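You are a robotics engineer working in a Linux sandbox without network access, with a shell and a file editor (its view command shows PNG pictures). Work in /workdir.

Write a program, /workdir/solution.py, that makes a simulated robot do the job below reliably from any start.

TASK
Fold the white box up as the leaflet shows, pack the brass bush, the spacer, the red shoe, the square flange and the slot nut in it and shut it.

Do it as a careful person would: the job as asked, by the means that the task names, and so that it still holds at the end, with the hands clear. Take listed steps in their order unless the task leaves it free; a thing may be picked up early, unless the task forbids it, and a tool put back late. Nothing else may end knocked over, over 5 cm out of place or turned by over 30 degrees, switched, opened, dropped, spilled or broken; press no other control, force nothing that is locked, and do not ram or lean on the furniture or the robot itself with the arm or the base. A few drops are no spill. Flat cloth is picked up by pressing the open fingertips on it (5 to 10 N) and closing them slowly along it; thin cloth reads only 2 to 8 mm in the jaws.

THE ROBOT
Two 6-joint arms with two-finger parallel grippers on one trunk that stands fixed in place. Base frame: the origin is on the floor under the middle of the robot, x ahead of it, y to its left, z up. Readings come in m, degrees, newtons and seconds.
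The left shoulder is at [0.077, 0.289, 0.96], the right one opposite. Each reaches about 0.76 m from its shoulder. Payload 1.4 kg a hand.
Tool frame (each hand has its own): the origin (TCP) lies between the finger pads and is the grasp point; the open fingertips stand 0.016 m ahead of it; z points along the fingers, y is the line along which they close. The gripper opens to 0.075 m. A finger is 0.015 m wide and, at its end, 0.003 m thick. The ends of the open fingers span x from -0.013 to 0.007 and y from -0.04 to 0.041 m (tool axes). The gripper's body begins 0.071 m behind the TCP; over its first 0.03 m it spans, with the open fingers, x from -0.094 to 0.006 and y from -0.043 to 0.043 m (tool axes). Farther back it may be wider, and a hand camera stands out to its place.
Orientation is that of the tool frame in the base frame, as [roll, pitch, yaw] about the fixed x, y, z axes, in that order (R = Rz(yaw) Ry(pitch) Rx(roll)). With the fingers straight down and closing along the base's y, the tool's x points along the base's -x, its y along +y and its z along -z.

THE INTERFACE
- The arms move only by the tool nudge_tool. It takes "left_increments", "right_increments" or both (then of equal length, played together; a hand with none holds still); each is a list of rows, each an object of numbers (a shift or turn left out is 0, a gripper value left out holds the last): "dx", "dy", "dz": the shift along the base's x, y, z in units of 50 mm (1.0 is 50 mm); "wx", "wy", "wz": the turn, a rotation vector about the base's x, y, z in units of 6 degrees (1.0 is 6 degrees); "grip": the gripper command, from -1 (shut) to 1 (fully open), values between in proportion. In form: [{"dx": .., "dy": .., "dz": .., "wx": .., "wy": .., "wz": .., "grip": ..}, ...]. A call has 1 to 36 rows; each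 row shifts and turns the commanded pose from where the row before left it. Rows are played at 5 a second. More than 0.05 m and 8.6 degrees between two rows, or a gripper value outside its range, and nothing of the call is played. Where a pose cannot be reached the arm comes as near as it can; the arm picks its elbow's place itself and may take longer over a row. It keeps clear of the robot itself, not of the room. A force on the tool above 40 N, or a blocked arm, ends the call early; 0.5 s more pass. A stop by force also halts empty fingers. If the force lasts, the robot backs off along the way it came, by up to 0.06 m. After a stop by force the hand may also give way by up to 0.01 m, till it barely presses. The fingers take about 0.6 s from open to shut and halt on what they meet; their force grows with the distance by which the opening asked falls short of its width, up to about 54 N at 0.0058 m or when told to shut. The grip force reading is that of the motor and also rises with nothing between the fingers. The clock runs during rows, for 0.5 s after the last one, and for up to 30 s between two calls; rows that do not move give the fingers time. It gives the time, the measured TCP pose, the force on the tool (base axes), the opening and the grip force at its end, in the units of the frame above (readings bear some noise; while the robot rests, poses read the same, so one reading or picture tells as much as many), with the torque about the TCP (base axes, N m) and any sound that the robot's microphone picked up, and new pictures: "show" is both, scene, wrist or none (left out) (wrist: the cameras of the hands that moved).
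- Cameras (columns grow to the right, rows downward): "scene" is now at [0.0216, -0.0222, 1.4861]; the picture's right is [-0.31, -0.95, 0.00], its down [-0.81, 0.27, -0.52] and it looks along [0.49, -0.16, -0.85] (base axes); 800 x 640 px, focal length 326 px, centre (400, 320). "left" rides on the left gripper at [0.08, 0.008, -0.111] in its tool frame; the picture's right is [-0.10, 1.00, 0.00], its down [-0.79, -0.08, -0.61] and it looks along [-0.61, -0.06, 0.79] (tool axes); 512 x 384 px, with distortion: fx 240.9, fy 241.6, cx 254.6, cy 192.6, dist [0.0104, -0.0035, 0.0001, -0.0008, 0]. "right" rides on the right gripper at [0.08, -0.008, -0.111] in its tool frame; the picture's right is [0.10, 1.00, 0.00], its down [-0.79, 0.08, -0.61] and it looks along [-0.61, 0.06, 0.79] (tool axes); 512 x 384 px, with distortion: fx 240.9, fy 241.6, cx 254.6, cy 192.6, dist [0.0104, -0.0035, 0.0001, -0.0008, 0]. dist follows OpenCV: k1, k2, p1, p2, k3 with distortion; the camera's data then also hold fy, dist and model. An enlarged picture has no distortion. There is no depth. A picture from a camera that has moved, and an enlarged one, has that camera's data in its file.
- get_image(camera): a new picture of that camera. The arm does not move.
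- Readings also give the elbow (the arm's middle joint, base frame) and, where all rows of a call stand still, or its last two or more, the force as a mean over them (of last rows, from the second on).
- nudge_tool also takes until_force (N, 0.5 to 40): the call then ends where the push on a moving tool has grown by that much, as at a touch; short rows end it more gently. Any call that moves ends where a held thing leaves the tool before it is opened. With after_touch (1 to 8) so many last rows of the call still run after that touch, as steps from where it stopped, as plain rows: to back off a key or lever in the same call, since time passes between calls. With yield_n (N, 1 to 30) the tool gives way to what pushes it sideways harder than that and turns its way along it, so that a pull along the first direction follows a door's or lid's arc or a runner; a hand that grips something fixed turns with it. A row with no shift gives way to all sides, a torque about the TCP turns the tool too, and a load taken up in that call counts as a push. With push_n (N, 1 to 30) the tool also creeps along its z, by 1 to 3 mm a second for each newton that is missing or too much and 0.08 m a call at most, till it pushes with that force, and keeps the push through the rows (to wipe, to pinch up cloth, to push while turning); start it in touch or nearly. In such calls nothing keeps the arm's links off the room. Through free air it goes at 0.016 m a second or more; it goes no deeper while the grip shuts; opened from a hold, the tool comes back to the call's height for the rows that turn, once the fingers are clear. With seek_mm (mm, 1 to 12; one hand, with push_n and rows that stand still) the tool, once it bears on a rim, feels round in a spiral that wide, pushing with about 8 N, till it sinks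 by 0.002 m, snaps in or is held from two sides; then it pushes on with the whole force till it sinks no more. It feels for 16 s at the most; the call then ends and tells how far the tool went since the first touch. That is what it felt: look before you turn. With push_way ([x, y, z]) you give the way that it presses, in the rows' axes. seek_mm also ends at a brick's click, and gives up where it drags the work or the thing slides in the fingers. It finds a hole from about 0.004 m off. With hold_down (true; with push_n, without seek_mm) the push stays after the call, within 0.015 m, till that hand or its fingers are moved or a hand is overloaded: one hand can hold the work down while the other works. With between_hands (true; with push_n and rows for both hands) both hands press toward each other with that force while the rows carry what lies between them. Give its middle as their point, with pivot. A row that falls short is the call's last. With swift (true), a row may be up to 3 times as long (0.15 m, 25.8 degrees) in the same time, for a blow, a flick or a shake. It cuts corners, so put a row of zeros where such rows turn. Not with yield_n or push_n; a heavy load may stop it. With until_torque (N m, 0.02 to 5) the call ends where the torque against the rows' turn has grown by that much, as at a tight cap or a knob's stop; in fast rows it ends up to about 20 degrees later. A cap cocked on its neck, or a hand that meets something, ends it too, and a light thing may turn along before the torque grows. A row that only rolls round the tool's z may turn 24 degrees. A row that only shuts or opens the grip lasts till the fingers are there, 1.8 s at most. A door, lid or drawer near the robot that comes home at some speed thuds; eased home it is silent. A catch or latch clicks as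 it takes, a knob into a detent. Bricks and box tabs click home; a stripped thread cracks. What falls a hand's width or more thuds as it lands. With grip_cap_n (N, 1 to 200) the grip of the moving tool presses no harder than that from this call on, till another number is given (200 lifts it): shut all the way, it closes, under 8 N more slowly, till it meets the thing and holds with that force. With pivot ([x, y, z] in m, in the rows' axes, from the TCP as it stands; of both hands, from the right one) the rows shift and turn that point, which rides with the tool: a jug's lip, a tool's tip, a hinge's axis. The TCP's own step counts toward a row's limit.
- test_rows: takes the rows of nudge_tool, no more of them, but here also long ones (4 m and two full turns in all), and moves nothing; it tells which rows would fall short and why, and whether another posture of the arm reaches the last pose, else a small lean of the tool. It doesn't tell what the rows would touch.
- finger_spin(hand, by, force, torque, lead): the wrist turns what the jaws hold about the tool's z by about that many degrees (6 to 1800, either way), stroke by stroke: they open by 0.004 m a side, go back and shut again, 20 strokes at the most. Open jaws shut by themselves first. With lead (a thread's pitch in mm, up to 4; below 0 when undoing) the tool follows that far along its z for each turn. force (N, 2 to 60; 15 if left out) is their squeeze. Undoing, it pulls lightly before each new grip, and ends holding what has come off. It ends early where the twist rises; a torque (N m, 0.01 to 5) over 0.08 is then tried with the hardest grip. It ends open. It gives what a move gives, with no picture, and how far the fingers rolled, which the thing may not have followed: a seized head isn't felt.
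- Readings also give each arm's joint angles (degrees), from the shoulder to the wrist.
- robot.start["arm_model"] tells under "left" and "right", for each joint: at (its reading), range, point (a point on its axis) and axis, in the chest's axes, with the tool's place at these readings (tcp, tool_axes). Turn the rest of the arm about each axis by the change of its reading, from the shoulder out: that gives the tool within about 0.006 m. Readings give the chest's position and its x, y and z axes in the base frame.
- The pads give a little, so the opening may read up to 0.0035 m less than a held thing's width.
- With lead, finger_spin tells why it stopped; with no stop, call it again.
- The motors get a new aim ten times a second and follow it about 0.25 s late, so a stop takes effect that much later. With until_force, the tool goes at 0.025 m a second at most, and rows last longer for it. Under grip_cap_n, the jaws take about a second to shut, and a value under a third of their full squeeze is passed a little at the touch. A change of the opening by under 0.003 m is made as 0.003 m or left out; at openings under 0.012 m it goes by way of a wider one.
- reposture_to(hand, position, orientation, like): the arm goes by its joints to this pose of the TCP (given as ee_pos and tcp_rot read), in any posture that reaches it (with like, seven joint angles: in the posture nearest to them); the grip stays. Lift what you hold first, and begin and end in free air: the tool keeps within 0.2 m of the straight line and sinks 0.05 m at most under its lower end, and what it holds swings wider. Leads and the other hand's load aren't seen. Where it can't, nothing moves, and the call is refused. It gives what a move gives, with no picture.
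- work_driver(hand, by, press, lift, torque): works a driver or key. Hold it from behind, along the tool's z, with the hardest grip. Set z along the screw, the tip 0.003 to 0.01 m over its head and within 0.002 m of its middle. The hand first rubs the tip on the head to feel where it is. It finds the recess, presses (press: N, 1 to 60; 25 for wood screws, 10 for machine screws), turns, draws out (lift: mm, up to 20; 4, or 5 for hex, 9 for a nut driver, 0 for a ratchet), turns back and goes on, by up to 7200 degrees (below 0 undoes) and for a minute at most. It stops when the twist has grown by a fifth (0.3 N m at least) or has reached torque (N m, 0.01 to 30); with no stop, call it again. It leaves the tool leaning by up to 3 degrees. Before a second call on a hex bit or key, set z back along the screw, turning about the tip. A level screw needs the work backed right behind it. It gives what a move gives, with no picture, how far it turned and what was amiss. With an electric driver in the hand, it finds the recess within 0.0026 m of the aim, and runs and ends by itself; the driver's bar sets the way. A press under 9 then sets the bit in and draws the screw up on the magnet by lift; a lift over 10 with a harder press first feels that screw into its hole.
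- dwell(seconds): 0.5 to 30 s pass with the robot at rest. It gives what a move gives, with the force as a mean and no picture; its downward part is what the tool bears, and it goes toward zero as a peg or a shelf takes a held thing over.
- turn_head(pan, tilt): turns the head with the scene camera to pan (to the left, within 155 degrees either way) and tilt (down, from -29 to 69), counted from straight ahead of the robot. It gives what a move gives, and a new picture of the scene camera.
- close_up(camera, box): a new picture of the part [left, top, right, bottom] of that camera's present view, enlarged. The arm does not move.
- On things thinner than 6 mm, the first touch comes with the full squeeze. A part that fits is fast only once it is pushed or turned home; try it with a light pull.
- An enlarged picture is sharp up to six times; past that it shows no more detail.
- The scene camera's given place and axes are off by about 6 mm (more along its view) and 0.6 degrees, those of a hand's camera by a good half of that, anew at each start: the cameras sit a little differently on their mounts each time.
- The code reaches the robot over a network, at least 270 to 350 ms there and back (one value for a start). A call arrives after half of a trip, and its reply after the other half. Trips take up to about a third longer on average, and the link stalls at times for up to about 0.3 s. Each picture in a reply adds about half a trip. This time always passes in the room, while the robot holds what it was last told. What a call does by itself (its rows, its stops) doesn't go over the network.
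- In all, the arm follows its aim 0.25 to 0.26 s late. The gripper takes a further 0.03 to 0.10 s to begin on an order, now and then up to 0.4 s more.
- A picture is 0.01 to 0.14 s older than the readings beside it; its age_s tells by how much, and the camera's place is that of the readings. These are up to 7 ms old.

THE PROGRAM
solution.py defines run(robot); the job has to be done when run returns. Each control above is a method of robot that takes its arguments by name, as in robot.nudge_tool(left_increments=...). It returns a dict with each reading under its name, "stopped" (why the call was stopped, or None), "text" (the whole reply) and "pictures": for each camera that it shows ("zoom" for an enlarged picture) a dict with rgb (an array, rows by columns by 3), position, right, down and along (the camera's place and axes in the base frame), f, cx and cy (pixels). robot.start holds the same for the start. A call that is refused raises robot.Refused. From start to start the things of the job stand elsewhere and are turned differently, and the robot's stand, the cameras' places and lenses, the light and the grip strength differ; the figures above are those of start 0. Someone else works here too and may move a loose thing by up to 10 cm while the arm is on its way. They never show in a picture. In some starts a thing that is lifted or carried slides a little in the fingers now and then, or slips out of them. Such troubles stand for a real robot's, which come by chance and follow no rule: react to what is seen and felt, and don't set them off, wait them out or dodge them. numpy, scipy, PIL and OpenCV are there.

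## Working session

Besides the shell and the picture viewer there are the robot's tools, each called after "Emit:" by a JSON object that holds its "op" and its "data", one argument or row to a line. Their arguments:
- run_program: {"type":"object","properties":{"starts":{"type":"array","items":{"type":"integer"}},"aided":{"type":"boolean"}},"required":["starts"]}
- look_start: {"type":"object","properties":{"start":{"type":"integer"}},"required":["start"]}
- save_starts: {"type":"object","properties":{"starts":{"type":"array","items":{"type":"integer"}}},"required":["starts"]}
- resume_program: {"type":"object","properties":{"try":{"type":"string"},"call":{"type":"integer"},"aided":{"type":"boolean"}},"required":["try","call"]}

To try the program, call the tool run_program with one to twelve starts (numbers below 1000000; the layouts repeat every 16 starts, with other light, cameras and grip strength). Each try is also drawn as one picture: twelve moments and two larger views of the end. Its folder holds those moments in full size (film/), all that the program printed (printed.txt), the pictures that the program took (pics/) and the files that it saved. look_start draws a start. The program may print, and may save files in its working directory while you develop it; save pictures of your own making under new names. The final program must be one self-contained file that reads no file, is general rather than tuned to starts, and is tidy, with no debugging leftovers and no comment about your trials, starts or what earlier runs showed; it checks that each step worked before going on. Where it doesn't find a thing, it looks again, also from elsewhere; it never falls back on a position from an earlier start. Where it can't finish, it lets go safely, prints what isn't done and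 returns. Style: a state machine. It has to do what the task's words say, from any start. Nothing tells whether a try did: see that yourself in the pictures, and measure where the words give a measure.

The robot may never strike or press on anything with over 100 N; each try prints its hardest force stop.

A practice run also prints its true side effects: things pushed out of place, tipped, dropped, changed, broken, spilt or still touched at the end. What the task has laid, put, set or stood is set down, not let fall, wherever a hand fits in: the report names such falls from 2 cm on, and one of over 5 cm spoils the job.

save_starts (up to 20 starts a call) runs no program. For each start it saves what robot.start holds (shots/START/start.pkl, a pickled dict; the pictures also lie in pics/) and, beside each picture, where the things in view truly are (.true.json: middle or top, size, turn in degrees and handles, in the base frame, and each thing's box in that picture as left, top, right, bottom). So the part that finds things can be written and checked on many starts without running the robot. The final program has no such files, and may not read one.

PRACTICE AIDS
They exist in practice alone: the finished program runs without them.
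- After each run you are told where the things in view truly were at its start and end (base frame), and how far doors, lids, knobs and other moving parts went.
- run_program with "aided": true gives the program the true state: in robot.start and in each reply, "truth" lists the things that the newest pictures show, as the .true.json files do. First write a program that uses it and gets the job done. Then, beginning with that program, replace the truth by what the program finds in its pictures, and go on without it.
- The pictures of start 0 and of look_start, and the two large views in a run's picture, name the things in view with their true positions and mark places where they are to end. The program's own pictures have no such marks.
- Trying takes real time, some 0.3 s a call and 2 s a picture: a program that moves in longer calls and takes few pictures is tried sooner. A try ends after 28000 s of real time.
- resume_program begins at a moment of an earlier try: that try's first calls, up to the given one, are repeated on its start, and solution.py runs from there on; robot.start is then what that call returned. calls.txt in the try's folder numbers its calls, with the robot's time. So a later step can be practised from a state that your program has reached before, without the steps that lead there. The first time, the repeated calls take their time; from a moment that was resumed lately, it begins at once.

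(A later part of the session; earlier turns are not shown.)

```bash
cd /workdir/dev; cat src/c_vision.py; cat src/b_box.py
```

```text
# ------------------------------------------------------------------------------------------ vision

def project(camera, points):
    ray = (points - camera["position"]) @ np.c_[camera["right"], camera["down"], camera["along"]]
    depth = np.maximum(ray[..., 2], 1e-3)
    x, y = ray[..., 0] / depth, ray[..., 1] / depth
    if "dist" in camera:
        k1, k2, p1, p2 = camera["dist"][:4]
        r = np.minimum(x * x + y * y, 4)
        grow = 1 + k1 * r + k2 * r * r
        x, y = x * grow + 2 * p1 * x * y + p2 * (r + 2 * x * x), y * grow + p1 * (r + 2 * y * y) + 2 * p2 * x * y
    return np.stack([camera["cx"] - 0.5 + camera["f"] * x, camera["cy"] - 0.5 + camera.get("fy", camera["f"]) * y], -1)


def corrected(camera, correction, about):
    """The camera turned about a point by the first three numbers and shifted by the last three."""
    R = exp_rot(correction[:3])
    return dict(camera, position=R @ (camera["position"] - about) + about + correction[3:],
                **{axis: R @ camera[axis] for axis in ("right", "down", "along")})


def sample(image, uv):
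    return map_coordinates(image, [uv[..., 1], uv[..., 0]], order=1, mode="nearest")


def paint_hull(mask, camera, points):
    ahead = (points - camera["position"]) @ camera["along"] > 0.01
    if ahead.sum() > 2:
        hull = cv2.convexHull(np.clip(project(camera, points[ahead]), -2e4, 2e4).astype("i4"))
        cv2.fillConvexPoly(mask, hull, 1)


# Points of the box's rim as a picture shows them: their numbers and places in the base frame, the nearest edge's
# place and normal in the picture, how clear that edge is (0 to 1) and a weight for its length.
Edges = namedtuple("Edges", "chosen points uv normal clear weight")

# A box and a correction of the camera that match a picture, the correction's covariance, and the edges found.
Fit = namedtuple("Fit", "box correction doubt edges")

# For each flap the angles that are tried when it is not seen where it should be.
BENDS = {**{side: [{side: angle} for angle in np.arange(0, 112, 2.5)]
            + [{side: angle, side + " front ear": ear, side + " back ear": ear}
               for angle in np.arange(70, 101, 2.5) for ear in (-12, -25, -38)] for side in SIDES},
         "back": [{"back": back, "lid": lid} for back in range(0, 94, 3) for lid in range(0, 96, 4) if lid < back + 20],
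         "top": [{"front": front, "top": min(0.9 * slope, 60 + slope / 7),
                  "inner": slope - min(0.9 * slope, 60 + slope / 7)}
                 for front in range(0, 94, 5) for slope in range(0, 181, 5) if slope < 125 + front],
         **{name: [{name: angle} for angle in range(-60, 115, 3)] for name in PANELS if name.endswith(" ear")},
         **{name: [{name: angle} for angle in np.arange(0, 115, 2.5)] for name in LID_FLAPS}}


def merit(edges):
    return edges.weight @ (edges.clear - 0.4)


def match(edges, among=True):
    """The share of these edges that were found; it is low if there are only few."""
    return np.sum(edges.weight * among * (edges.clear > 0.3)) / (np.sum(edges.weight * among) + 3)


class View:
    """A picture with its camera's best known pose and a mask of what the robot itself hides."""

    def __init__(self, camera, hulls):
        self.camera, self.heeded = camera, np.arange(len(RIM_PANEL))
        self.tone = np.log(cv2.GaussianBlur(camera["rgb"].astype("f4"), (0, 0), 0.7) + 12)
        self.white = 1.7 * self.tone[..., 2] - 0.7 * self.tone[..., 0]
        hidden = np.zeros(self.white.shape, "u1")
        for hull in hulls:
            paint_hull(hidden, camera, hull)
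        self.hidden = cv2.dilate(hidden, np.ones((15, 15), "u1"))
        self.hidden[:4] = self.hidden[-4:] = self.hidden[:, :4] = self.hidden[:, -4:] = 1

    def shows(self, uv):
        return sample(self.hidden, uv) == 0

    def outline(self, box, camera, stride=1):
        """Where white card should be seen to end: rim numbers, places, and directions away from the white and along it.

        A cut edge that faces the camera is a brown band, which may have white on either side.
        """
        chosen, eye = self.heeded[::stride], box.local(camera["position"])
        R, t = (part[RIM_PANEL[chosen]] for part in box.frames)
        middle, outward = (np.einsum("nij,nj->ni", R, flat[chosen]) for flat in (RIM_POINT, RIM_NORMAL))
        sight, cut = unit(eye - middle - t), RIM_CUT[chosen, None]
        face = R[:, :, 2] * np.sign(dot(sight, R[:, :, 2]))
        along = np.cross(face, outward)
        away = unit(np.cross(along, sight))
        front, back = (middle + t + CARD / 2 * side for side in (np.where(cut, face, away), -face))
        in_view = (1 - box.covers(eye, front)) * np.linalg.norm(eye - front, axis=1) < 1.8
        band = cut[:, 0] & (dot(sight, outward)[:, 0] > 0.3)
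        inside, beyond = (np.isfinite(box.covers(eye, place)) for place in (front - 1.5 * away, middle + t + 3 * away))
        first, second = in_view & inside & (band | ~beyond), in_view & band & beyond
        chosen, points, away, along = (np.concatenate([a[first], b[second]]) for a, b in (
            (chosen, chosen), (front, back), (away, -away), (along, along)))
        return chosen, box.place(points), away @ box.R.T, along @ box.R.T

    def edges(self, box, camera, reach, stride=1):
        """Looks for an edge within reach (pixels) of each point of the outline."""
        chosen, points, *directions = self.outline(box, camera, stride)
        uv, away, along = (project(camera, points + step / 1000) for step in (0, *directions))
        normal = unit(along - uv)[:, ::-1] * (1, -1)
        normal *= np.sign(dot(away - uv, normal))
        offsets = np.arange(-reach - 1.5, reach + 1.51, 0.5)
        profile = sample(self.white, uv[:, None] + offsets[:, None] * normal[:, None])
        drop, offsets = profile[:, :-4] - profile[:, 4:], offsets[3:-3]
        before, peak, after = drop[:, :-2], drop[:, 1:-1], drop[:, 2:]
        clear = np.clip((peak - 0.04) / 0.2, 0, 1) * (peak >= np.maximum(before, after))
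        clear = clear * np.exp(-(offsets / reach) ** 2)
        best = np.arange(len(uv)), np.argmax(clear, 1)
        bulge = np.minimum(before[best] - 2 * peak[best] + after[best], -1e-6)
        offset = offsets[best[1]] + 0.25 * np.clip((before[best] - after[best]) / bulge, -2, 2)
        seen, weight = self.shows(uv), np.minimum(np.linalg.norm(along - uv, axis=1), 1.5)
        found = uv + offset[:, None] * normal
        return Edges(*(part[seen] for part in (chosen, points, found, normal, clear[best], weight)))

    def slide(self, box, reach, swing):
        """The box where the contrast across its outline is best, within a reach (m) and a swing (degrees)."""
        _, points, away, _ = self.outline(box, self.camera, 6)
        count, middle, best = int(np.clip(reach / 0.012, 6, 24)), points.mean(0), []
        shifts = corners(*[np.linspace(-reach, reach, 2 * count + 1)] * 2, [0])
        bands = [points + side * (0.002 + 0.6 * reach / count) * away - middle for side in (-1, 1)]
        for spin in np.linspace(-swing, swing, 2 * int(max(swing / 3, 3)) + 1):
            inner, outer = (project(self.camera, band @ turn(Z, spin).T + middle + shifts[:, None]) for band in bands)
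            step = np.clip(sample(self.white, inner) - sample(self.white, outer), -0.5, 0.5)
            scores = ((step - 0.12) * (self.shows(inner) & self.shows(outer))).sum(1)
            best.append((scores.max(), spin, shifts[scores.argmax()]))
        _, spin, shift = max(best, key=lambda option: option[0])
        box = box.moved(box.local(middle), shift, spin)
        return self.slide(box, 0.018, 4) if reach > 0.03 else box

    def fit(self, box, about, spread, bend, correction=np.zeros(6), reaches=(8, 6, 4, 3, 2, 2)):
        """Fits a correction of the camera about a point, and the creases' angles; spread and bend are their priors."""
        scale = np.r_[spread, 0, np.full(len(PANELS) - 1, bend)]
        numbers, first = np.r_[correction / spread, np.zeros(len(PANELS))], box
        for reach in reaches:
            camera = corrected(self.camera, (numbers * scale)[:6], about)
            edges, (R, t) = self.edges(box, camera, reach), box.frames
            uv, *moved = (((project(camera, edges.points + step) - edges.uv) * edges.normal).sum(1)
                          for step in (0, *1e-4 * np.eye(3)))
            slope = (np.transpose(moved) - uv[:, None]) / 1e-4
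            hinges = box.place(np.einsum("nij,nj->ni", R, [panel.hinge for panel in PANELS.values()]) + t)
            axes = np.einsum("nij,nj->ni", R, [np.cross(panel.out, Z) for panel in PANELS.values()]) @ box.R.T
            swing = (np.cross(axes, edges.points[:, None] - hinges) * slope[:, None]).sum(2)
            swing *= CARRIED[RIM_PANEL[edges.chosen]]
            J = np.c_[np.cross(slope, edges.points - about), -slope, np.radians(swing)] * scale
            misses = uv - J @ numbers
            for _ in range(4):
                weight = edges.weight * (edges.clear > 0.1) / (1 + ((misses + J @ numbers) * 4 / reach) ** 2)
                covariance = np.linalg.inv(J.T * weight @ J + np.eye(len(scale)))
                numbers = -covariance @ (J.T * weight @ misses)
            box = first.changed(**{name: first.angles[name] + change
                                   for name, change in zip(PANELS, (numbers * scale)[6:])})
        correction = (numbers * scale)[:6]
        return Fit(box, correction, covariance[:6, :6] * np.outer(spread, spread),
                   self.edges(box, corrected(self.camera, correction, about), 2))

    def search(self, fit, flap, about, spread):
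        """The best of a fit and of those that start from other likely angles of a flap."""
        camera = corrected(self.camera, fit.correction, about)
        fits = [self.fit(fit.box, about, spread, 6, fit.correction)]
        options = sorted((fit.box.changed(**angles) for angles in BENDS[flap]),
                         key=lambda option: -merit(self.edges(option, camera, 5, 2)))
        for _ in range(3):
            fits.append(self.fit(options[0], about, spread, 6, fit.correction))
            options = [option for option in options
                       if max(abs(option.angles[name] - options[0].angles[name]) for name in PANELS) > 8]
        best = max(fits, key=lambda fit: merit(fit.edges))
        return best if merit(best.edges) > merit(fits[0].edges) + 2 else fits[0]

    def track(self, box, about, spread, reach, bent=(), suspect=()):
        """The box as this picture shows it, within reach (m) of where it was, and the share of its rim that matches.

        The bent flaps are searched at all angles, the suspect ones only if they are not seen where they should be.
        """
        rest = copy.copy(self)
        rest.heeded = np.flatnonzero(~CARRIED[:, np.isin(list(PANELS), bent)].any(1)[RIM_PANEL])
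        starts = box, rest.slide(box, reach, 4 + 150 * reach)
        fit = max((rest.fit(start, about, spread, 5) for start in starts), key=lambda fit: merit(fit.edges))
        for flap in (*bent, *suspect):
            own = np.isin(list(PANELS), list(BENDS[flap][0]))[RIM_PANEL[fit.edges.chosen]]
            if flap in bent or match(fit.edges, own) < 0.7:
                fit = self.search(fit, flap, about, spread)
        found = fit.box.moved(fit.box.local(about), -fit.correction[3:], -np.degrees(fit.correction[2]))
        return found, match(fit.edges)

    def tint(self, box, ground):
        """Redness, blueness and brightness of each pixel, against those of the wood at the bare ones of some places."""
        uv = project(self.camera, ground)
        uv = uv[self.shows(uv) & np.isinf(box.covers(box.local(self.camera["position"]), box.local(ground)))]
        if not len(uv):
            raise Setback("no bare table is in view")
        red, green, blue = (tone - np.median(sample(tone, uv)) for tone in self.tone.transpose(2, 0, 1))
        return np.dstack([red - green, blue - green, (red + green + blue) / 3])

    def seek(self, name, tint, box, places):
        """Where among the places (5 mm apart) a part's colour ends along its outline, and how well (0 to 1)."""
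        def scores(places, yaws, width):
            def at(image, points):
                return sample(image, project(self.camera, places[:, None] + points / 1000))

            table = []
            for yaw in yaws:
                points, out = part.silhouette(yaw, places.mean(0) - self.camera["position"])
                inner, outer = (at(unlike, points + side * out) for side in (-width, width))
                table.append((np.clip(outer - inner, -1, 1) * np.clip(3 - inner, 0, 1)).mean(1))
            if not part.pit:
                return np.array(table)
            rim, pit = (CIRCLE[::2] * (part.pit / 2 + step) + part.tiers[-1][2] * Z for step in (2.25, -2.25))
            shade = np.clip((at(tint[..., 2], rim) - at(tint[..., 2], pit)) / 0.4, -1, 1)
            return 0.65 * np.array(table) + 0.35 * (shade * np.clip(4 - at(unlike, rim), 0, 1)).mean(1)

        def refine(place, yaw):
            place = place + CARD / 1000 * Z * np.isfinite(box.covers(box.local(place + Z), box.local(place[None])))
            near = place + corners(*[np.arange(-0.006, 0.0061, 0.001)] * 2, [0])
            yaws = vec(0) if part.round else yaw + np.arange(-15, 16, 3)
            table = scores(near, yaws, 1.5) + scores(near, yaws, 3)
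            weight = np.exp(40 * (table - table.max()))
            return Spot(np.average(near, 0, weight.sum(0)), np.average(yaws, 0, weight.sum(1))), table.max() / 2

        part = PARTS[name]
        unlike = np.where(self.hidden, 9, np.linalg.norm((tint - part.colour) / part.tolerance, axis=2))
        probes = places[:, None] + (11 * CIRCLE[::4] + 12 * Z) / 1000
        alike = (sample(unlike, project(self.camera, probes)) < 2.5).sum(1)
        places, found = places[alike >= min(3, alike.max())], []
        yaws = vec(0) if part.round else np.arange(0, 90 if part.span(0) == part.span(90) else 180, 15)
        table = scores(places, yaws, 3.5)
        for _ in range(3):
            turned, best = np.unravel_index(table.argmax(), table.shape)
            found.append(refine(places[best], yaws[turned]))
            table[:, np.linalg.norm(places - places[best], axis=1) < 0.02] = -1
        return max(found, key=lambda option: option[1])



# --------------------------------------------------------------------------------------------- box

CARD, WALL, LID = 2.8, 49.3, 153.1
Panel = namedtuple("Panel", "parent hinge out outline")


def make_panels():
    """The flat blank: each panel's parent, a point of its crease, the way it sticks out, its outline."""
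    def both(half):
        return half + [(-x, y) for x, y in half[::-1]]

    panels = {
        "floor": (None, (0, 0), Y, both([(86.5, -81.5), (86.5, 81.5)])),
        "front": ("floor", (0, 81.5), Y, both([(87, 81.5), (87, 130.7)])),
        "top": ("front", (0, 130.7), Y, both([(83.4, 130.7), (83.4, 137.4)])),
        "inner": ("top", (0, 137.4), Y,
                  both([(83.4, 137.4), (81.2, 183.7), (65, 183.7), (63, 186.6), (31, 186.6), (29, 183.7)])),
        "back": ("floor", (0, -81.5), -Y, both([(86.5, -130.9), (86.5, -81.5)])),
        "lid": ("back", (0, -130.9), -Y, both([(82.5, -284), (82.5, -130.9)])),
        "tuck": ("lid", (0, -284), -Y, both([(65.4, -323), (76.4, -284)]))}
    for sign, side in ((1, "far"), (-1, "near")):
        for name, parent, (hinge_x, hinge_y), out, outline in (
                (side, "floor", (86.5, 0), sign * X, [(86.5, -78.5), (135.7, -78.5), (135.7, 78.5), (86.5, 78.5)]),
                (side + " front ear", side, (86.5, 78.5), Y,
                 [(89.7, 78.5), (133.7, 78.5), (133.7, 117.5), (124.3, 137.6), (89.7, 137.6)]),
                (side + " back ear", side, (86.5, -78.5), -Y,
                 [(89.7, -135), (124.3, -135), (133.7, -114.5), (133.7, -78.5), (89.7, -78.5)]),
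                (side + " wing", "lid", (82.5, -215), sign * X,
                 [(82.5, -136.5), (82.5, -277), (122.6, -261), (122.6, -181), (114, -165), (106, -153),
                  (98, -145), (90, -139.5)])):
            panels[name] = (parent, (sign * hinge_x, hinge_y), out, [(sign * x, y) for x, y in outline][::sign])
    return {name: Panel(parent, vec(*hinge, CARD / 2), out, np.array(outline, "f4"))
            for name, (parent, hinge, out, outline) in panels.items()}


def make_rim(step=3):
    """Points on the panels' outlines: panel number, place, outward normal and whether the card is cut there."""
    rim = []
    for number, outline in [*enumerate(panel.outline for panel in PANELS.values()), *((0, slot) for slot in SLOTS)]:
        for a, b in zip(outline, np.roll(outline, -1, 0)):
            count = int(np.linalg.norm(b - a) / step)
            normal = unit(b - a)[::-1] * (1, -1)
            for k in range(count):
                point = a + (b - a) * (k + 0.5) / count
                beyond = tuple(map(float, point + 0.6 * normal))
                cut = any(outline is slot for slot in SLOTS) or all(
                    cv2.pointPolygonTest(panel.outline, beyond, False) < 0 for panel in PANELS.values())
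                rim.append((number, *point, *normal, cut))
    rim = np.array(rim)
    flat = np.zeros((len(rim), 1))
    return rim[:, 0].astype(int), np.c_[rim[:, 1:3], flat + CARD / 2], np.c_[rim[:, 3:5], flat], rim[:, 5] > 0


def make_chart():
    """The number of the panel at each millimetre of the flat blank, 255 beside it."""
    chart = np.full((700, 700), 255, "u1")
    for number, outline in [*enumerate(panel.outline for panel in PANELS.values()), *((255, slot) for slot in SLOTS)]:
        cv2.fillPoly(chart, [((outline + 350) * 16).astype("i4")], number, shift=4)
    return chart


PANELS = make_panels()
SLOTS = [np.array([(x - 18, 72.4), (x - 18, 76.7), (x + 18, 76.7), (x + 18, 72.4)], "f4") for x in (47, -47)]
RIM_PANEL, RIM_POINT, RIM_NORMAL, RIM_CUT = make_rim()
CHART = make_chart()


def hangs_on(name, hinge):
    return name == hinge or name is not None and hangs_on(PANELS[name].parent, hinge)


CARRIED = np.array([[hangs_on(name, hinge) for hinge in PANELS] for name in PANELS])

# How a flap is bent: where on its crease, the way it sticks out, its length, how far behind the crease a finger may
# stand, the pull that keeps this finger there, the angle and force of the last press, and the angle to be kept.
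Flap = namedtuple("Flap", "hinge out length room brace peak press enough")
SIDES, LID_FLAPS = ("far", "near"), ("far wing", "near wing", "tuck")
FLAPS = {"top": Flap(PANELS["top"].hinge, Y, 53, 44, 4, 154, 6, 56),
         "tuck": Flap(PANELS["tuck"].hinge, -Y, 39, 49, 1, 122, 0, 46),
         **{side: Flap(PANELS[side].hinge - 50 * Y, PANELS[side].out, WALL, 59, 4, 165, 19, 80) for side in SIDES},
         **{wing: Flap(PANELS[wing].hinge - 5 * Y, PANELS[wing].out, 40.1, 50, 1, 174, 14, 94)
            for wing in ("far wing", "near wing")}}


def set_after(peak):
    """The angle that a crease keeps after it was bent this far."""
    return 0.6 * max(peak - 15, 0)


class Box:
    """Where the box stands and how far each crease is bent."""

    def __init__(self, x, y, yaw, table, angles=None):
        self.origin, self.yaw, self.R = vec(x, y, table), yaw, turn(Z, yaw)
        self.angles = dict(angles or dict.fromkeys(PANELS, 0.0))

    def changed(self, shift=(0, 0, 0), **angles):
        return Box(*(self.origin[:2] + shift[:2]), self.yaw + shift[2], self.origin[2], {**self.angles, **angles})

    def moved(self, pivot, shift, spin):
        """The box shifted and turned about one of its points."""
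        turned = self.changed((0, 0, spin))
        return turned.changed((*(self.place(pivot) + shift - turned.place(pivot))[:2], 0))

    def slope(self, name):
        """How far a flap is bent; the top counts as one with the inner wall, and the back with the lid."""
        return self.angles[name] + self.angles[{"top": "inner", "back": "lid"}.get(name, "floor")]

    def place(self, point):
        return self.origin + point @ self.R.T / 1000

    def local(self, p):
        return 1000 * (p - self.origin) @ self.R

    def way(self, point, R, tip, force=np.zeros(3), gap=None):
        """The way that puts a point of the tool (tip) on a point of the box and exerts a force there."""
        R, force = self.R @ R, self.R @ force
        lever = R @ tip / 1000
        return Way(self.place(point) - lever, R, gap, np.r_[force, np.cross(lever, force)])

    def frames(self):
        """For each panel the turn and shift from the flat blank to its present place in the box frame."""
        frames = {None: (np.eye(3), np.zeros(3))}
        for name, panel in PANELS.items():
            R, t = frames[panel.parent]
            bend = tilt(panel.out, self.angles[name])
            frames[name] = R @ bend, R @ (panel.hinge - bend @ panel.hinge) + t
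        return tuple(np.array(part) for part in zip(*(frames[name] for name in PANELS)))

    def edges(self):
        """The rim points in the box frame."""
        R, t = (part[RIM_PANEL] for part in self.frames)
        return np.einsum("nij,nj->ni", R, RIM_POINT) + t

    def covers(self, eye, targets):
        """For rays from the eye to targets (box frame), the share of the way at which they first meet card."""
        R, t = self.frames
        start, along = (eye - t)[:, None] @ R, (targets - eye) @ R
        share = (CARD / 2 * (1 + np.sign(start[..., 2] - CARD / 2)) - start[..., 2]) / (along[..., 2] + 1e-9)
        column, row = (np.clip(start[..., k] + share * along[..., k] + 350.5, 0, 699).astype(int) for k in (0, 1))
        return np.where((CHART[row, column] == np.arange(len(R))[:, None]) & (share > 0), share, np.inf).min(0)


# ------------------------------------------------------------------------------------------- parts

class Part(namedtuple("Part", "round tiers colour tolerance slot bore pit", defaults=(0, 0))):
    """Whether it is round, its length and width at some heights (mm), its tint and its place in the box.

    A bore is a hole at which the tint ends; a pit is one that has the part's own hue, but is darker than its rim.
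    """

    @property
    def length(self):
        return self.tiers[0][0]

    def span(self, across):
        return self.tiers[0][0 if across else 1]

    def rings(self, yaw):
        """Points (mm) round each tier, and the level directions out of them."""
        ring = CIRCLE if self.round else CIRCLE / np.abs(CIRCLE).max(1, keepdims=True)
        rings = np.array([ring * (length / 2, width / 2, 0) + height * Z for length, width, height in self.tiers])
        return rings @ turn(Z, yaw).T, (ring if self.round else np.trunc(ring)) @ turn(Z, yaw).T

    def silhouette(self, yaw, sight):
        """Points (mm) at which the part's colour is seen to end along a line of sight, and the directions out of it."""
        rings, out = self.rings(yaw)
        points = rings[dot(rings - sight * rings[..., 2:] / sight[2], out)[..., 0].argmax(0), np.arange(len(out))]
        if self.bore:
            bore = CIRCLE[::2] * self.bore / 2 + self.tiers[-1][2] * Z
            return np.vstack([points, bore]), np.vstack([out, -CIRCLE[::2]])
        return points, out


CIRCLE = np.array([(cos(angle), sin(angle), 0) for angle in np.arange(5.625, 360, 11.25)])
PARTS = {
    "brass bush": Part(True, [(38, 38, 0), (38, 38, 3), (28, 28, 20)],
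                       (0.04, -0.4, -0.65), (0.08, 0.17, 0.45), (-44, -31), pit=19.5),
    "spacer": Part(True, [(42, 42, 0), (42, 42, 17)], (-0.48, 0.62, -0.75), (0.17, 0.2, 0.7), (44, -31)),
    "red shoe": Part(False, [(52, 26, 0), (52, 26, 18)], (0.95, 0.05, -0.85), (0.2, 0.2, 0.6), (-38, 31)),
    "square flange": Part(False, [(46, 46, 16)], (-0.15, 0.31, 0.14), (0.06, 0.08, 0.5), (40, 29), bore=26),
    "slot nut": Part(False, [(32, 30, 0), (32, 30, 8), (32, 18, 20)],
                     (-0.13, 0.26, -1.6), (0.15, 0.25, 0.35), (-1, -33))}

# The room kept for the other job's things, from the yellow line's front end; the taller ones stand farther back.
NEIGHBOURS = np.vstack([corners((depth - 0.02, depth, depth + 0.02), np.arange(start, 0.3, 0.02),
                                np.arange(top, 0, -0.02))
                        for depth, start, top in ((0.09, 0.095, 0.025), (0.21, 0.045, 0.045), (0.31, 0.045, 0.125))])

# The middle of a part's foot and the heading of its length.
Spot = namedtuple("Spot", "p yaw")


def crown(name, spot):
    """Points round the tiers of a part."""
    return spot.p + np.vstack(PARTS[name].rings(spot.yaw)[0]) / 1000


def grip(place, heading, lean, gap):
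    """The way at which the fingers stand on both sides of a part's foot."""
    R = turn(Z, heading) @ ahead(lean)
    middle = R @ vec(0, 0, 8)
    return Way(place + vec(-middle[0], -middle[1], 4.5 - R[2] @ fingertip(R)) / 1000, R, gap)
```

```bash
cd /workdir; python3 - <<'E'
import cv2,numpy as np
d='runs/134_start2021/pics/'
ims=[cv2.resize(cv2.imread(d+n),(768,576)) for n in ('350_right.png','366_right.png','424_right.png','420_zoom.png')]
cv2.imwrite('tmp/a.png',np.vstack([np.hstack(ims[:2]),np.hstack(ims[2:])]))
E
```

```text
(no output)
```

View /workdir/tmp/a.png

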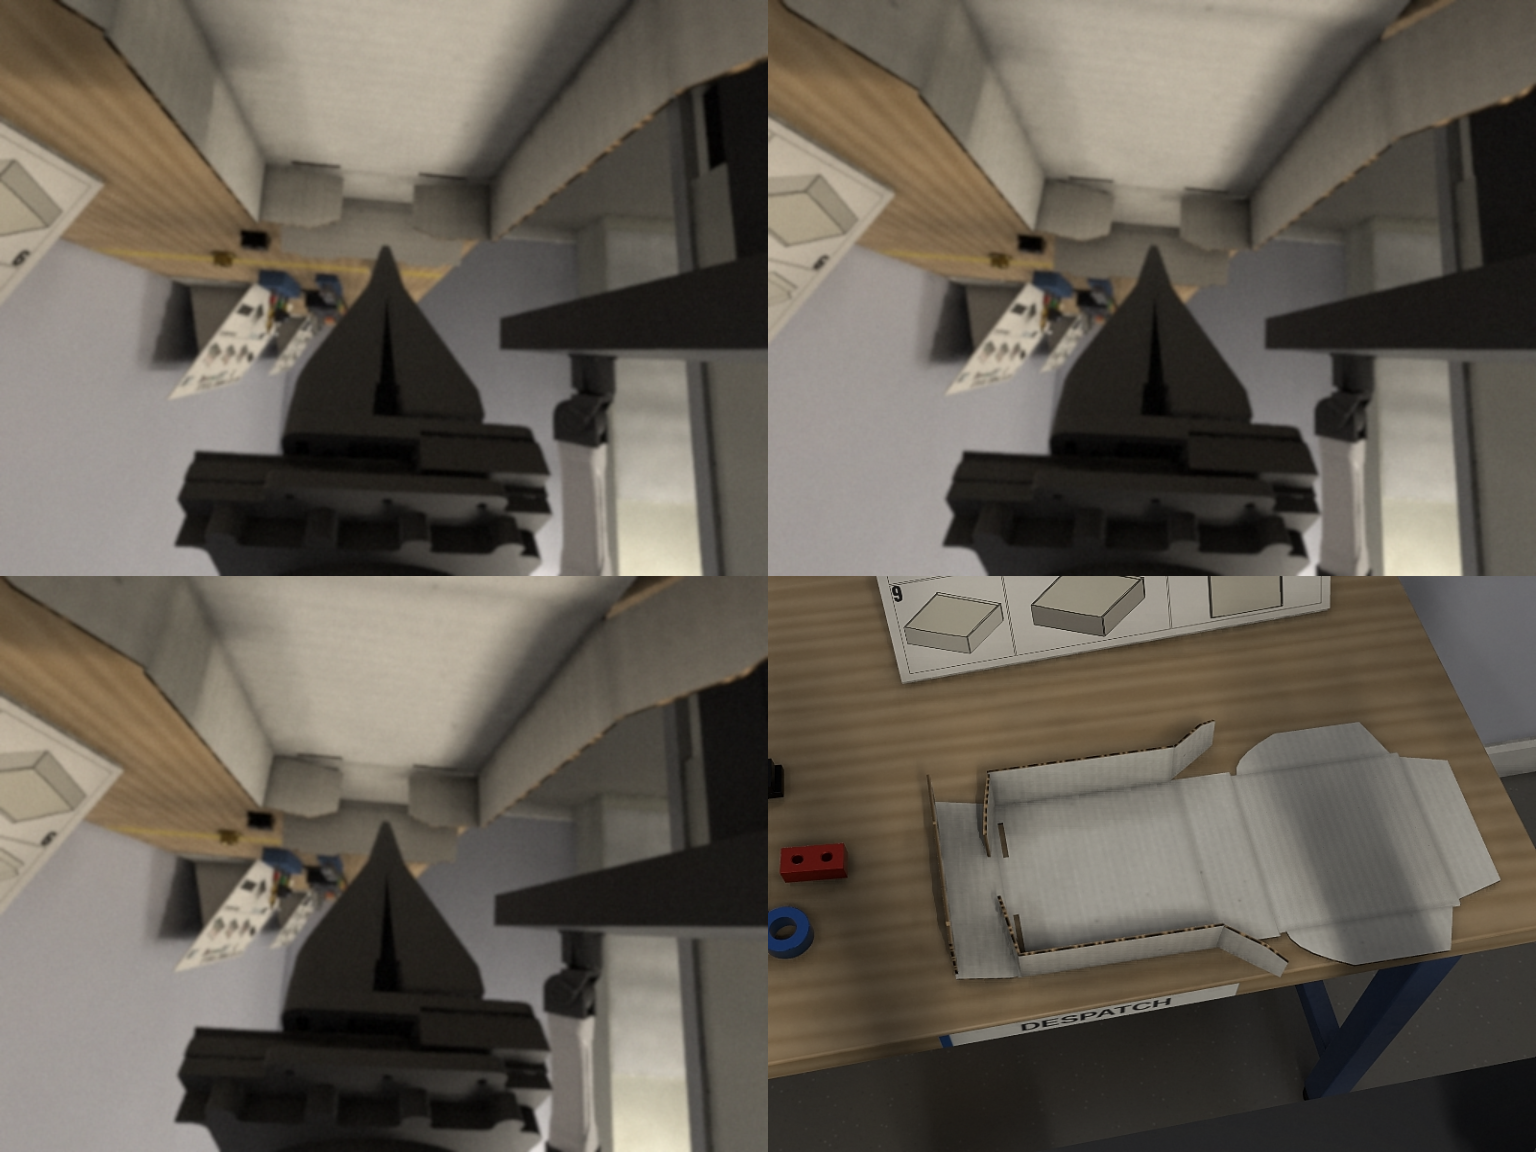

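```bash
cd /workdir/dev; cat src/d_cell.py; cat src/a_base.py
```

```text
# ------------------------------------------------------------------------------------------ motion

class Cell:
    """The robot: moves along ways and pictures with corrected cameras."""

    def __init__(self, robot):
        self.robot = robot
        self.left, self.right = Arm("left", robot.start), Arm("right", robot.start)
        self.arms = self.left, self.right
        self.scene = robot.start["pictures"]["scene"]
        self.scene_error = np.zeros(6)
        self.clicks = 0
        self.awkward = False  # whether an arm has fallen short since the box was last moved
        self.table = self.edge = self.line = self.box = None

    def other(self, arm):
        return self.right if arm is self.left else self.left

    def out_of_reach(self, arm):
        self.awkward = True
        return Setback(f"the {arm.name} arm cannot reach far enough")

    def call(self, control, **arguments):
        try:
            reply = getattr(self.robot, control)(**arguments)
        except self.robot.Refused as refusal:
            raise Setback(f"{control} was refused: {refusal}") from None
        self.clicks += str(reply.get("heard")).count("click")
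        if "left_ee_pos" in reply:
            for arm in self.arms:
                arm.update(reply)
        return reply

    def plan(self, courses, step, swing):
        """Commands that take the arms through their ways on straight lines, step (mm) or swing (degrees) at a time."""
        commands, joints = [], {arm: arm.q for arm in courses}
        for number in range(len(next(iter(courses.values())))):
            legs = {arm: ([arm.aim, *ways][number], ways[number]) for arm, ways in courses.items()}
            count = int(0.98 + max(max(0.5, 1000 * np.linalg.norm(goal.p - start.p) / step,
                                       np.degrees(np.linalg.norm(log_rot(goal.R @ start.R.T))) / swing,
                                       np.linalg.norm((goal.load - start.load)[:3]) / 5)
                                   for start, goal in legs.values()))
            for share in np.arange(1, count + 1) / count:
                commands.append({})
                for arm, (start, goal) in legs.items():
                    order, joints[arm], room = arm.order(between(start, goal, share), joints[arm])
                    if room < 0:
                        raise self.out_of_reach(arm)
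                    commands[-1][arm] = Way(*order, goal.gap)
        return commands

    def play(self, commands, holding=False, **options):
        """Sends commands as rows. Card that springs out of the jaws ends a call; the rest is then sent anew."""
        while commands:
            last = {arm: Way(*arm.command) for arm in commands[0]}
            rows, owners = {arm: [] for arm in last}, []
            for number, command in enumerate(commands[:30]):
                deltas = {arm: np.r_[(way.p - last[arm].p) / 0.05, np.degrees(log_rot(way.R @ last[arm].R.T)) / 6]
                          for arm, way in command.items()}
                parts = int(1.02 + max(max(np.linalg.norm(delta[:3]), np.linalg.norm(delta[3:]) / 1.4)
                                       for delta in deltas.values()))
                if len(owners) + parts > 36:
                    break
                for arm, way in command.items():
                    row = dict(zip(("dx", "dy", "dz", "wx", "wy", "wz"), map(float, deltas[arm] / parts)))
                    if way.gap is not None:
                        row["grip"] = float(np.clip(2 * way.gap / OPEN - 1, -1, 1))
                    rows[arm] += [row] * parts
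                owners, last = owners + [number] * parts, command
            resting = {arm: (arm.read, arm.command) for arm in self.arms if arm not in rows}
            reply = self.call("nudge_tool", **{arm.name + "_increments": rows[arm] for arm in rows}, **options)
            trouble = reply["stopped"] or "".join(re.findall(r".*(?:reach|commanded pose).*", reply["text"]))
            if not trouble:
                for arm, way in last.items():
                    arm.command = way[:2]
                commands = commands[owners[-1] + 1:]
                continue
            for arm in rows:
                arm.yield_command()
            for holder, (read, pressing) in resting.items():
                if "commanded pose" in trouble:
                    holder.command = read
                    self.play([{holder: Way(*pressing)}] * 2)
            self.left.adrift = self.right.adrift = True
            row = re.search(r"row (\d+).*left the tool", trouble)
            if not row:
                raise Setback(f"a move was stopped ({trouble})")
            if holding:
                raise Slip("what the jaws held has slipped out")
            commands = commands[owners[int(row[1]) - 1]:]

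    def anchor(self, arm):
        """A stop leaves the commanded pose known only roughly; this sets it anew, in free air."""
        p, R = arm.command
        self.call("reposture_to", hand=arm.name, position=p.tolist(), like=np.insert(arm.q, 2, 0).tolist(),
                  orientation=Rotation.from_matrix(R).as_euler("xyz", degrees=True).tolist())
        arm.adrift = False

    def move(self, arm, ways, step=30, swing=7, rest=0, along=None, **options):
        """Takes an arm through ways, and the other arm at the same time through the ways given as along."""
        courses = {arm: ways, self.other(arm): along} if along else {arm: ways}
        commands = self.plan(courses, step, swing)
        try:
            self.play(commands + commands[-1:] * rest, **options)
        except Setback as trouble:
            if "force" in str(trouble) and any(way.load[2] < -10 for way in ways):
                arm.vigour = max(0.85 * arm.vigour, 0.6)
            raise
        for moved, course in courses.items():
            moved.aim = course[-1]._replace(gap=None)
            if not moved.aim.load.any() and np.linalg.norm(moved.read[0] - moved.command[0]) > 0.04:
                moved.yield_command()
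                moved.adrift = True
                raise Setback(f"the {moved.name} hand has not followed its command")

    def headroom(self, low, high):
        """The height that a hand of this extent keeps over the raised lid and over the things beyond the line."""
        heights = [0]
        if self.line is not None and high[1] > self.line + 0.01 and high[0] > self.edge + 0.2:
            heights.append(self.table + 0.15)
        if self.box and 15 < self.box.slope("back") < 100:
            rim = self.box.place(self.box.edges())
            heights.extend(rim[((rim > low - 0.02) & (rim < high + 0.02))[:, :2].all(1), 2] + 0.015)
        return max(heights)

    def travel(self, arm, goal, **options):
        """Swings the joints evenly to a way in free air, high over what stands in between."""
        def heights(way):
            points = way.p + np.vstack(hand_hulls(OPEN)) @ way.R.T / 1000
            return points[:, 2].min(), self.headroom(points.min(0), points.max(0))

        _, end, room = arm.order(goal)
        if room < 0:
            raise self.out_of_reach(arm)
        begin, ways = arm.order(arm.aim, arm.q)[1], []
        count = int(np.abs(end - begin).max() / 8) + 1
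        for share in np.arange(1, count) / count:
            q = begin + share * (end - begin)
            way = arm.way_at(q, goal.gap)
            low, needed = heights(way)
            dip = max((1 - share) * heights(arm.aim)[0] + share * heights(goal)[0], needed) - low
            raised = arm.above(way, 1000 * dip) if dip > 0.002 else way
            ways.append(raised if arm.order(raised, q)[2] > 0 else way)
        self.move(arm, [*ways, goal], step=40, swing=8, **options)
        if arm.adrift:
            self.anchor(arm)
        else:
            arm.trim = np.clip(arm.trim + 0.2 * (goal.p - arm.pose().p), -0.006, 0.006)

    def rise(self, arm, height):
        """Takes the load off, then lifts the hand by some millimetres."""
        eased = [arm.aim._replace(load=np.zeros(6))] * 2 if arm.aim.load.any() else []
        self.move(arm, [*eased, arm.above(arm.aim, height)])

    def park(self, arm):
        """Swings the arm out to its side, where it hides nothing from the scene camera."""
        aside = Way(*arm.chain(vec(-45, 0, 95, 72, 90, 0))[:2])
        if np.linalg.norm(arm.aim.p - aside.p) > 0.03:
            self.travel(arm, aside)

    def hulls(self):
        """Convex pieces of both arms in the base frame."""
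        cube, pieces = corners(*[(-0.045, 0.045)] * 3), []
        for arm in self.arms:
            hand, joints = arm.pose(), arm.chain(arm.q)[2]
            pieces += [hand.p + hull @ hand.R.T / 1000 for hull in hand_hulls(arm.gap)]
            pieces += [np.vstack([a + cube, b + cube]) for a, b in zip(joints[1:-1], joints[2:])]
        return pieces

    def hand_view(self, arm):
        camera = self.call("get_image", camera=arm.name)["pictures"][arm.name]
        own, hulls = 9 * self.arms.index(arm), self.hulls()
        return View(corrected(camera, arm.basis(arm.q) @ arm.errors, arm.read[0]),
                    hulls[own:own + 3] + hulls[9 - own:18 - own])

    def scene_view(self, middle=None, radius=0.0):
        """A new picture of the scene camera, or of its part round a point."""
        if middle is None:
            camera = self.call("get_image", camera="scene")["pictures"]["scene"]
        else:
            half = self.scene["f"] * radius / np.linalg.norm(middle - self.scene["position"])
            u, v = project(self.scene, middle)
            window = [float(edge) for edge in (u - half, v - 0.8 * half, u + half, v + 0.8 * half)]
            camera = self.call("close_up", camera="scene", box=window)["pictures"]["zoom"]
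        return View(corrected(camera, self.scene_error, self.scene["position"]), self.hulls())

    def face(self, point):
        """Turns the head to a point."""
        ray = point - self.scene["position"]
        pan, down = np.degrees([np.arctan2(ray[1], ray[0]), np.arctan2(-ray[2], np.hypot(*ray[:2]))])
        self.scene = self.call("turn_head", pan=float(pan), tilt=float(min(down, 69)))["pictures"]["scene"]
"""Folds the white mailer box, packs five parts in it and shuts it.

The box frame has its origin on the table under the middle of the floor, Y toward the front wall and
Z up. Places in it are given in millimetres, places in the base frame in metres, angles in degrees.
"""
import contextlib
import copy
import functools
import itertools
import re
from collections import Counter, deque, namedtuple

import cv2
import numpy as np
from scipy.ndimage import map_coordinates
from scipy.spatial import ConvexHull
from scipy.spatial.transform import Rotation

X, Y, Z = np.eye(3)


class Setback(Exception):
    """A step did not work; it may be tried again."""


class Slip(Setback):
    """The jaws have lost their hold."""


# ---------------------------------------------------------------------------------------- geometry

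def vec(*values):
    return np.array(values, float)


def unit(v):
    return v / (np.linalg.norm(v, axis=-1, keepdims=True) + 1e-12)


def dot(a, b):
    return (a * b).sum(-1, keepdims=True)


def sin(degrees):
    return np.sin(np.radians(degrees))


def cos(degrees):
    return np.cos(np.radians(degrees))


def wrap(degrees, period=360):
    return (degrees + period / 2) % period - period / 2


def skew(v):
    return np.array([[0, -v[2], v[1]], [v[2], 0, -v[0]], [-v[1], v[0], 0]])


def exp_rot(v):
    return cv2.Rodrigues(np.array(v, float))[0]


def log_rot(R):
    return Rotation.from_matrix(R).as_rotvec()


def turn(axis, degrees):
    return exp_rot(axis * np.radians(degrees))


def tilt(toward, degrees):
    """The turn that swings hanging fingers toward a level direction."""
    return turn(np.cross(toward, Z), degrees)


def hanging(x_axis):
    """Tool orientation with the fingers straight down."""
    return np.c_[x_axis, np.cross(-Z, x_axis), -Z]


def ahead(lean):
    """Tool orientation with the jaws along Y and the fingers leaning toward X."""
    return tilt(X, lean) @ hanging(-X)


def corners(xs, ys, zs):
    return np.array([(x, y, z) for x in xs for y in ys for z in zs], float)


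# -------------------------------------------------------------------------------------------- arms

OPEN = 75

# A tool pose in the base frame, the opening in mm (None keeps it) and the wrench that the tool exerts.
Way = namedtuple("Way", "p R gap load", defaults=(None, np.zeros(6)))


def between(start, goal, share):
    return Way(start.p + share * (goal.p - start.p), exp_rot(share * log_rot(goal.R @ start.R.T)) @ start.R,
               goal.gap, start.load + share * (goal.load - start.load))


def fingertip(R, y=0.0):
    """The lowest point of a finger's end (tool axes, mm) at the place y along the jaws."""
    return vec(np.clip(-40 * R[2, 0], -6, 6), y, 16)


def hand_hulls(gap):
    """Convex pieces of a hand (tool axes, mm): two fingers, rail, motor and camera."""
    sections = ((16, -6, 6.5, 0, 3), (-35, -53, 7, 1, 17), (-54, -95, 7.5, 2, 24), (-72, -95, 7.5, 2, 27))
    fingers = [np.vstack([corners((x0, x1), (side * (gap / 2 + y0), side * (gap / 2 + y1)), (z,))
                          for z, x0, x1, y0, y1 in sections]) for side in (1, -1)]
    return fingers + [corners((-95, 8), (-43, 43), (-92, -65)), corners((-74, -14), (-30, 30), (-190, -92)),
                      corners((-14, 95), (-20, 20), (-132, -100))]


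def clearance(way, points):
    """About how many millimetres the hand stays away from points."""
    local = np.c_[1000 * (points - way.p) @ way.R, np.ones(len(points))]
    return min((local @ ConvexHull(hull).equations.T).max(1).min() for hull in hand_hulls(way.gap))


class Arm:
    """Kinematics of one arm, a fitted model of how it differs from its readings, and its command."""

    JOINTS = [0, 1, 3, 4, 5, 6]
    STIFFNESS = vec(320, 360, 320, 16, 14, 10)
    FLEX = vec(1, 1, 1, 12, 12, 12) / 1000
    SEED = vec(20, 20, 100, 50, 90, 0)
    BULK = np.vstack(hand_hulls(0)[2:]) / 1000

    def __init__(self, name, start):
        model, chest = start["arm_model"][name], vec(*start["chest position"])
        self.name = name
        self.zero, self.range, self.points, axes = (
            np.array(model[key], float)[self.JOINTS] for key in ("at", "range", "point", "axis"))
        self.points += chest
        self.axes = axes / np.linalg.norm(axes, axis=1)[:, None]
        self.tcp = model["tcp"] + chest
        self.tool = Rotation.from_matrix(np.transpose(model["tool_axes"])).as_matrix()
        self.errors = np.zeros(24)
        self.lessons = []
        self.trim = np.zeros(3)
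        self.vigour, self.adrift = 1.0, False
        self.update(start)
        self.yield_command()

    def update(self, reply):
        self.q = vec(*reply[self.name + "_joint angles"])[self.JOINTS]
        self.gap, self.squeeze = 1000 * reply[self.name + "_finger_gap"], reply[self.name + "_grip_force"]
        self.read = (vec(*reply[self.name + "_ee_pos"]),
                     Rotation.from_euler("xyz", reply[self.name + "_tcp_rot"], degrees=True).as_matrix())

    def yield_command(self):
        """Takes the present pose as the commanded one, as the robot does after a stop."""
        self.command, self.aim = self.read, self.pose()

    def pose(self):
        error = self.error(self.q)
        return Way(self.read[0] + error[3:], exp_rot(error[:3]) @ self.read[1])

    def chain(self, q):
        R, t, points, axes = np.eye(3), np.zeros(3), [], []
        for point, axis, angle in zip(self.points, self.axes, np.radians(q - self.zero)):
            points.append(R @ point + t)
            axes.append(R @ axis)
            step = exp_rot(axes[-1] * angle)
            R, t = step @ R, step @ (t - points[-1]) + points[-1]
        p, points, axes = R @ self.tcp + t, np.array(points), np.array(axes)
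        return p, R @ self.tool, points, np.vstack([np.cross(axes, p - points).T, axes.T])

    def solve(self, p, R, q=SEED):
        """Joint angles for a pose as read, and whether they reach it."""
        weight = vec(1, 1, 1, 0.2, 0.2, 0.2)
        for _ in range(60):
            now_p, now_R, _, J = self.chain(q)
            miss = weight * np.r_[p - now_p, log_rot(R @ now_R.T)]
            if np.linalg.norm(miss) < 1e-4:
                break
            J = J * weight[:, None]
            step = np.degrees(J.T @ np.linalg.solve(J @ J.T + 1e-4 * np.eye(6), miss))
            q, before = np.clip(q + step * min(1, 20 / np.abs(step).max()), *self.range.T), q
            if np.abs(q - before).max() < 1e-2:
                break
        return q, np.linalg.norm(miss) < 1e-3

    def basis(self, q):
        """Turn and shift of the hand per unit of joint offset, sag, shoulder error and camera mount."""
        p, R, points, J = self.chain(q)
        masses = ((1, 1.3, points[1:3].mean(0)), (2, 1.0, points[2:4].mean(0)), (3, 0.45, points[4]),
                  (4, 0.4, points[5]), (5, 0.7, p + R @ vec(-0.04, 0, -0.09)))
        gravity = [sum(-9.8 * mass * (at - points[j]) @ np.cross(Z, J[3:, j]) for link, mass, at in masses
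                       if link >= j) for j in range(6)]
        J, one, none = np.roll(J, 3, 0), np.eye(3), np.zeros((3, 3))
        return np.hstack([J * 0.03, J * gravity * [0, 0.001, 0.001, 0.008, 0.008, 0.008],
                          np.vstack([one, -skew(p - self.points[0])]) * 0.012, np.vstack([none, one]) * 0.01,
                          np.vstack([R, skew(R @ vec(0.08, 0, -0.111)) @ R]) * 0.006, np.vstack([none, R]) * 0.005])

    def error(self, q):
        return self.basis(q)[:, :18] @ self.errors[:18]

    def learn(self, rows, misses):
        """Refits the error model with more measurements, each scaled by its uncertainty."""
        self.lessons.append((rows, rows @ self.errors + misses))
        A, b = (np.concatenate(part) for part in zip(*self.lessons))
        self.errors = np.linalg.solve(A.T @ A + np.eye(len(self.errors)), A.T @ b)

    def finger(self, y=0.0):
        """Where a fingertip is, with the links bent by their load."""
        hand = self.pose()
        lever, flex = hand.R @ fingertip(hand.R, y) / 1000, self.chain(self.q)[3] @ (self.FLEX * self.torques())
        return hand.p + lever - flex[:3] - np.cross(flex[3:], lever)

    def feel(self, height, y=0.0):
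        """Learns from a fingertip that is pressed on something of known height."""
        tip = self.finger(y)
        row = np.r_[np.cross(tip - self.read[0], Z), Z] @ self.basis(self.q) * (np.arange(24) < 18)
        if abs(height - tip[2]) < 0.008:
            self.learn(row[None] / 0.001, vec(height - tip[2]) / 0.001)

    def order(self, way, q=SEED):
        """The pose to command so that the tool truly stands at a way and exerts its load, the joints, their room."""
        for _ in range(2):
            error = self.error(q)
            p, R = way.p - error[3:], exp_rot(-error[:3]) @ way.R
            q, reached = self.solve(p, R, q)
        now_p, now_R, _, J = self.chain(q)
        wound = q + np.degrees(self.vigour * J.T @ way.load * (1 / self.STIFFNESS + self.FLEX))
        wound_p, wound_R = self.chain(wound)[:2]
        room = min(np.min([q, wound] - self.range[:, 0]), np.min(self.range[:, 1] - [q, wound]), q[2] / 2 - 10)
        bulk = wound_p + self.BULK @ wound_R.T
        off_trunk = 1000 * np.maximum(bulk[:, 0] - 0.16, np.abs(bulk[:, 1]) - 0.24).min()
        room = max(min(room, off_trunk - 6), 0) if reached and off_trunk > 0 else -1.0
        return (p + self.trim + wound_p - now_p, wound_R @ now_R.T @ R), q, room

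    def give(self, way, push):
        """The millimetres by which the arm yields to a downward push of a fingertip that does not slide."""
        J = self.chain(self.order(way)[1])[3][:3]
        return 1000 * self.vigour * push / np.linalg.inv(J * (1 / self.STIFFNESS + self.FLEX) @ J.T)[2, 2]

    def margin(self, ways):
        """The least room in degrees that the joints have at these ways; below zero if out of reach."""
        least, q = 90.0, self.SEED
        for way in ways:
            _, q, room = self.order(way, q)
            least = min(least, room)
            if least < 0:
                break
        return least

    def way_at(self, q, gap=None):
        (p, R), error = self.chain(q)[:2], self.error(q)
        return Way(p + error[3:], exp_rot(error[:3]) @ R, gap)

    def above(self, way, height):
        """An unloaded way some millimetres over this one; drawn toward the shoulder or leaning where joints run out."""
        inward = unit((self.points[0] - way.p) * (1, 1, 0))
        for share in (0, 0.15, 0.3):
            option = Way(way.p + (Z + share * inward) * height / 1000, way.R, way.gap)
            if self.margin([option]) > 3:
                return option
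        q = self.order(way)[1]
        for _ in range(6):
            miss = way.p + Z * height / 1000 - self.way_at(q).p
            q[:3] += np.degrees(np.linalg.lstsq(self.chain(q)[3][:3, :3], miss, rcond=0.05)[0])
            q = np.clip(q, np.maximum(self.range[:, 0] + 4, vec(-180, -180, 28, -180, -180, -180)),
                        self.range[:, 1] - 4)
        return self.way_at(q, way.gap)

    def torques(self):
        """What the joints exert, from how far they lag behind their command."""
        p, R = self.chain(self.q)[:2]
        wound = self.solve(self.command[0] - self.trim + p - self.read[0],
                           self.command[1] @ self.read[1].T @ R, self.q)[0]
        return self.STIFFNESS * np.radians(wound - self.q)

    def effort(self):
        """The force that the tool exerts."""
        J, weight = self.chain(self.q)[3], 1 / vec(0.8, 1.0, 0.8, 0.15, 0.12, 0.1)
        return np.linalg.lstsq(J[:3].T * weight[:, None], self.torques() * weight, rcond=None)[0]
```

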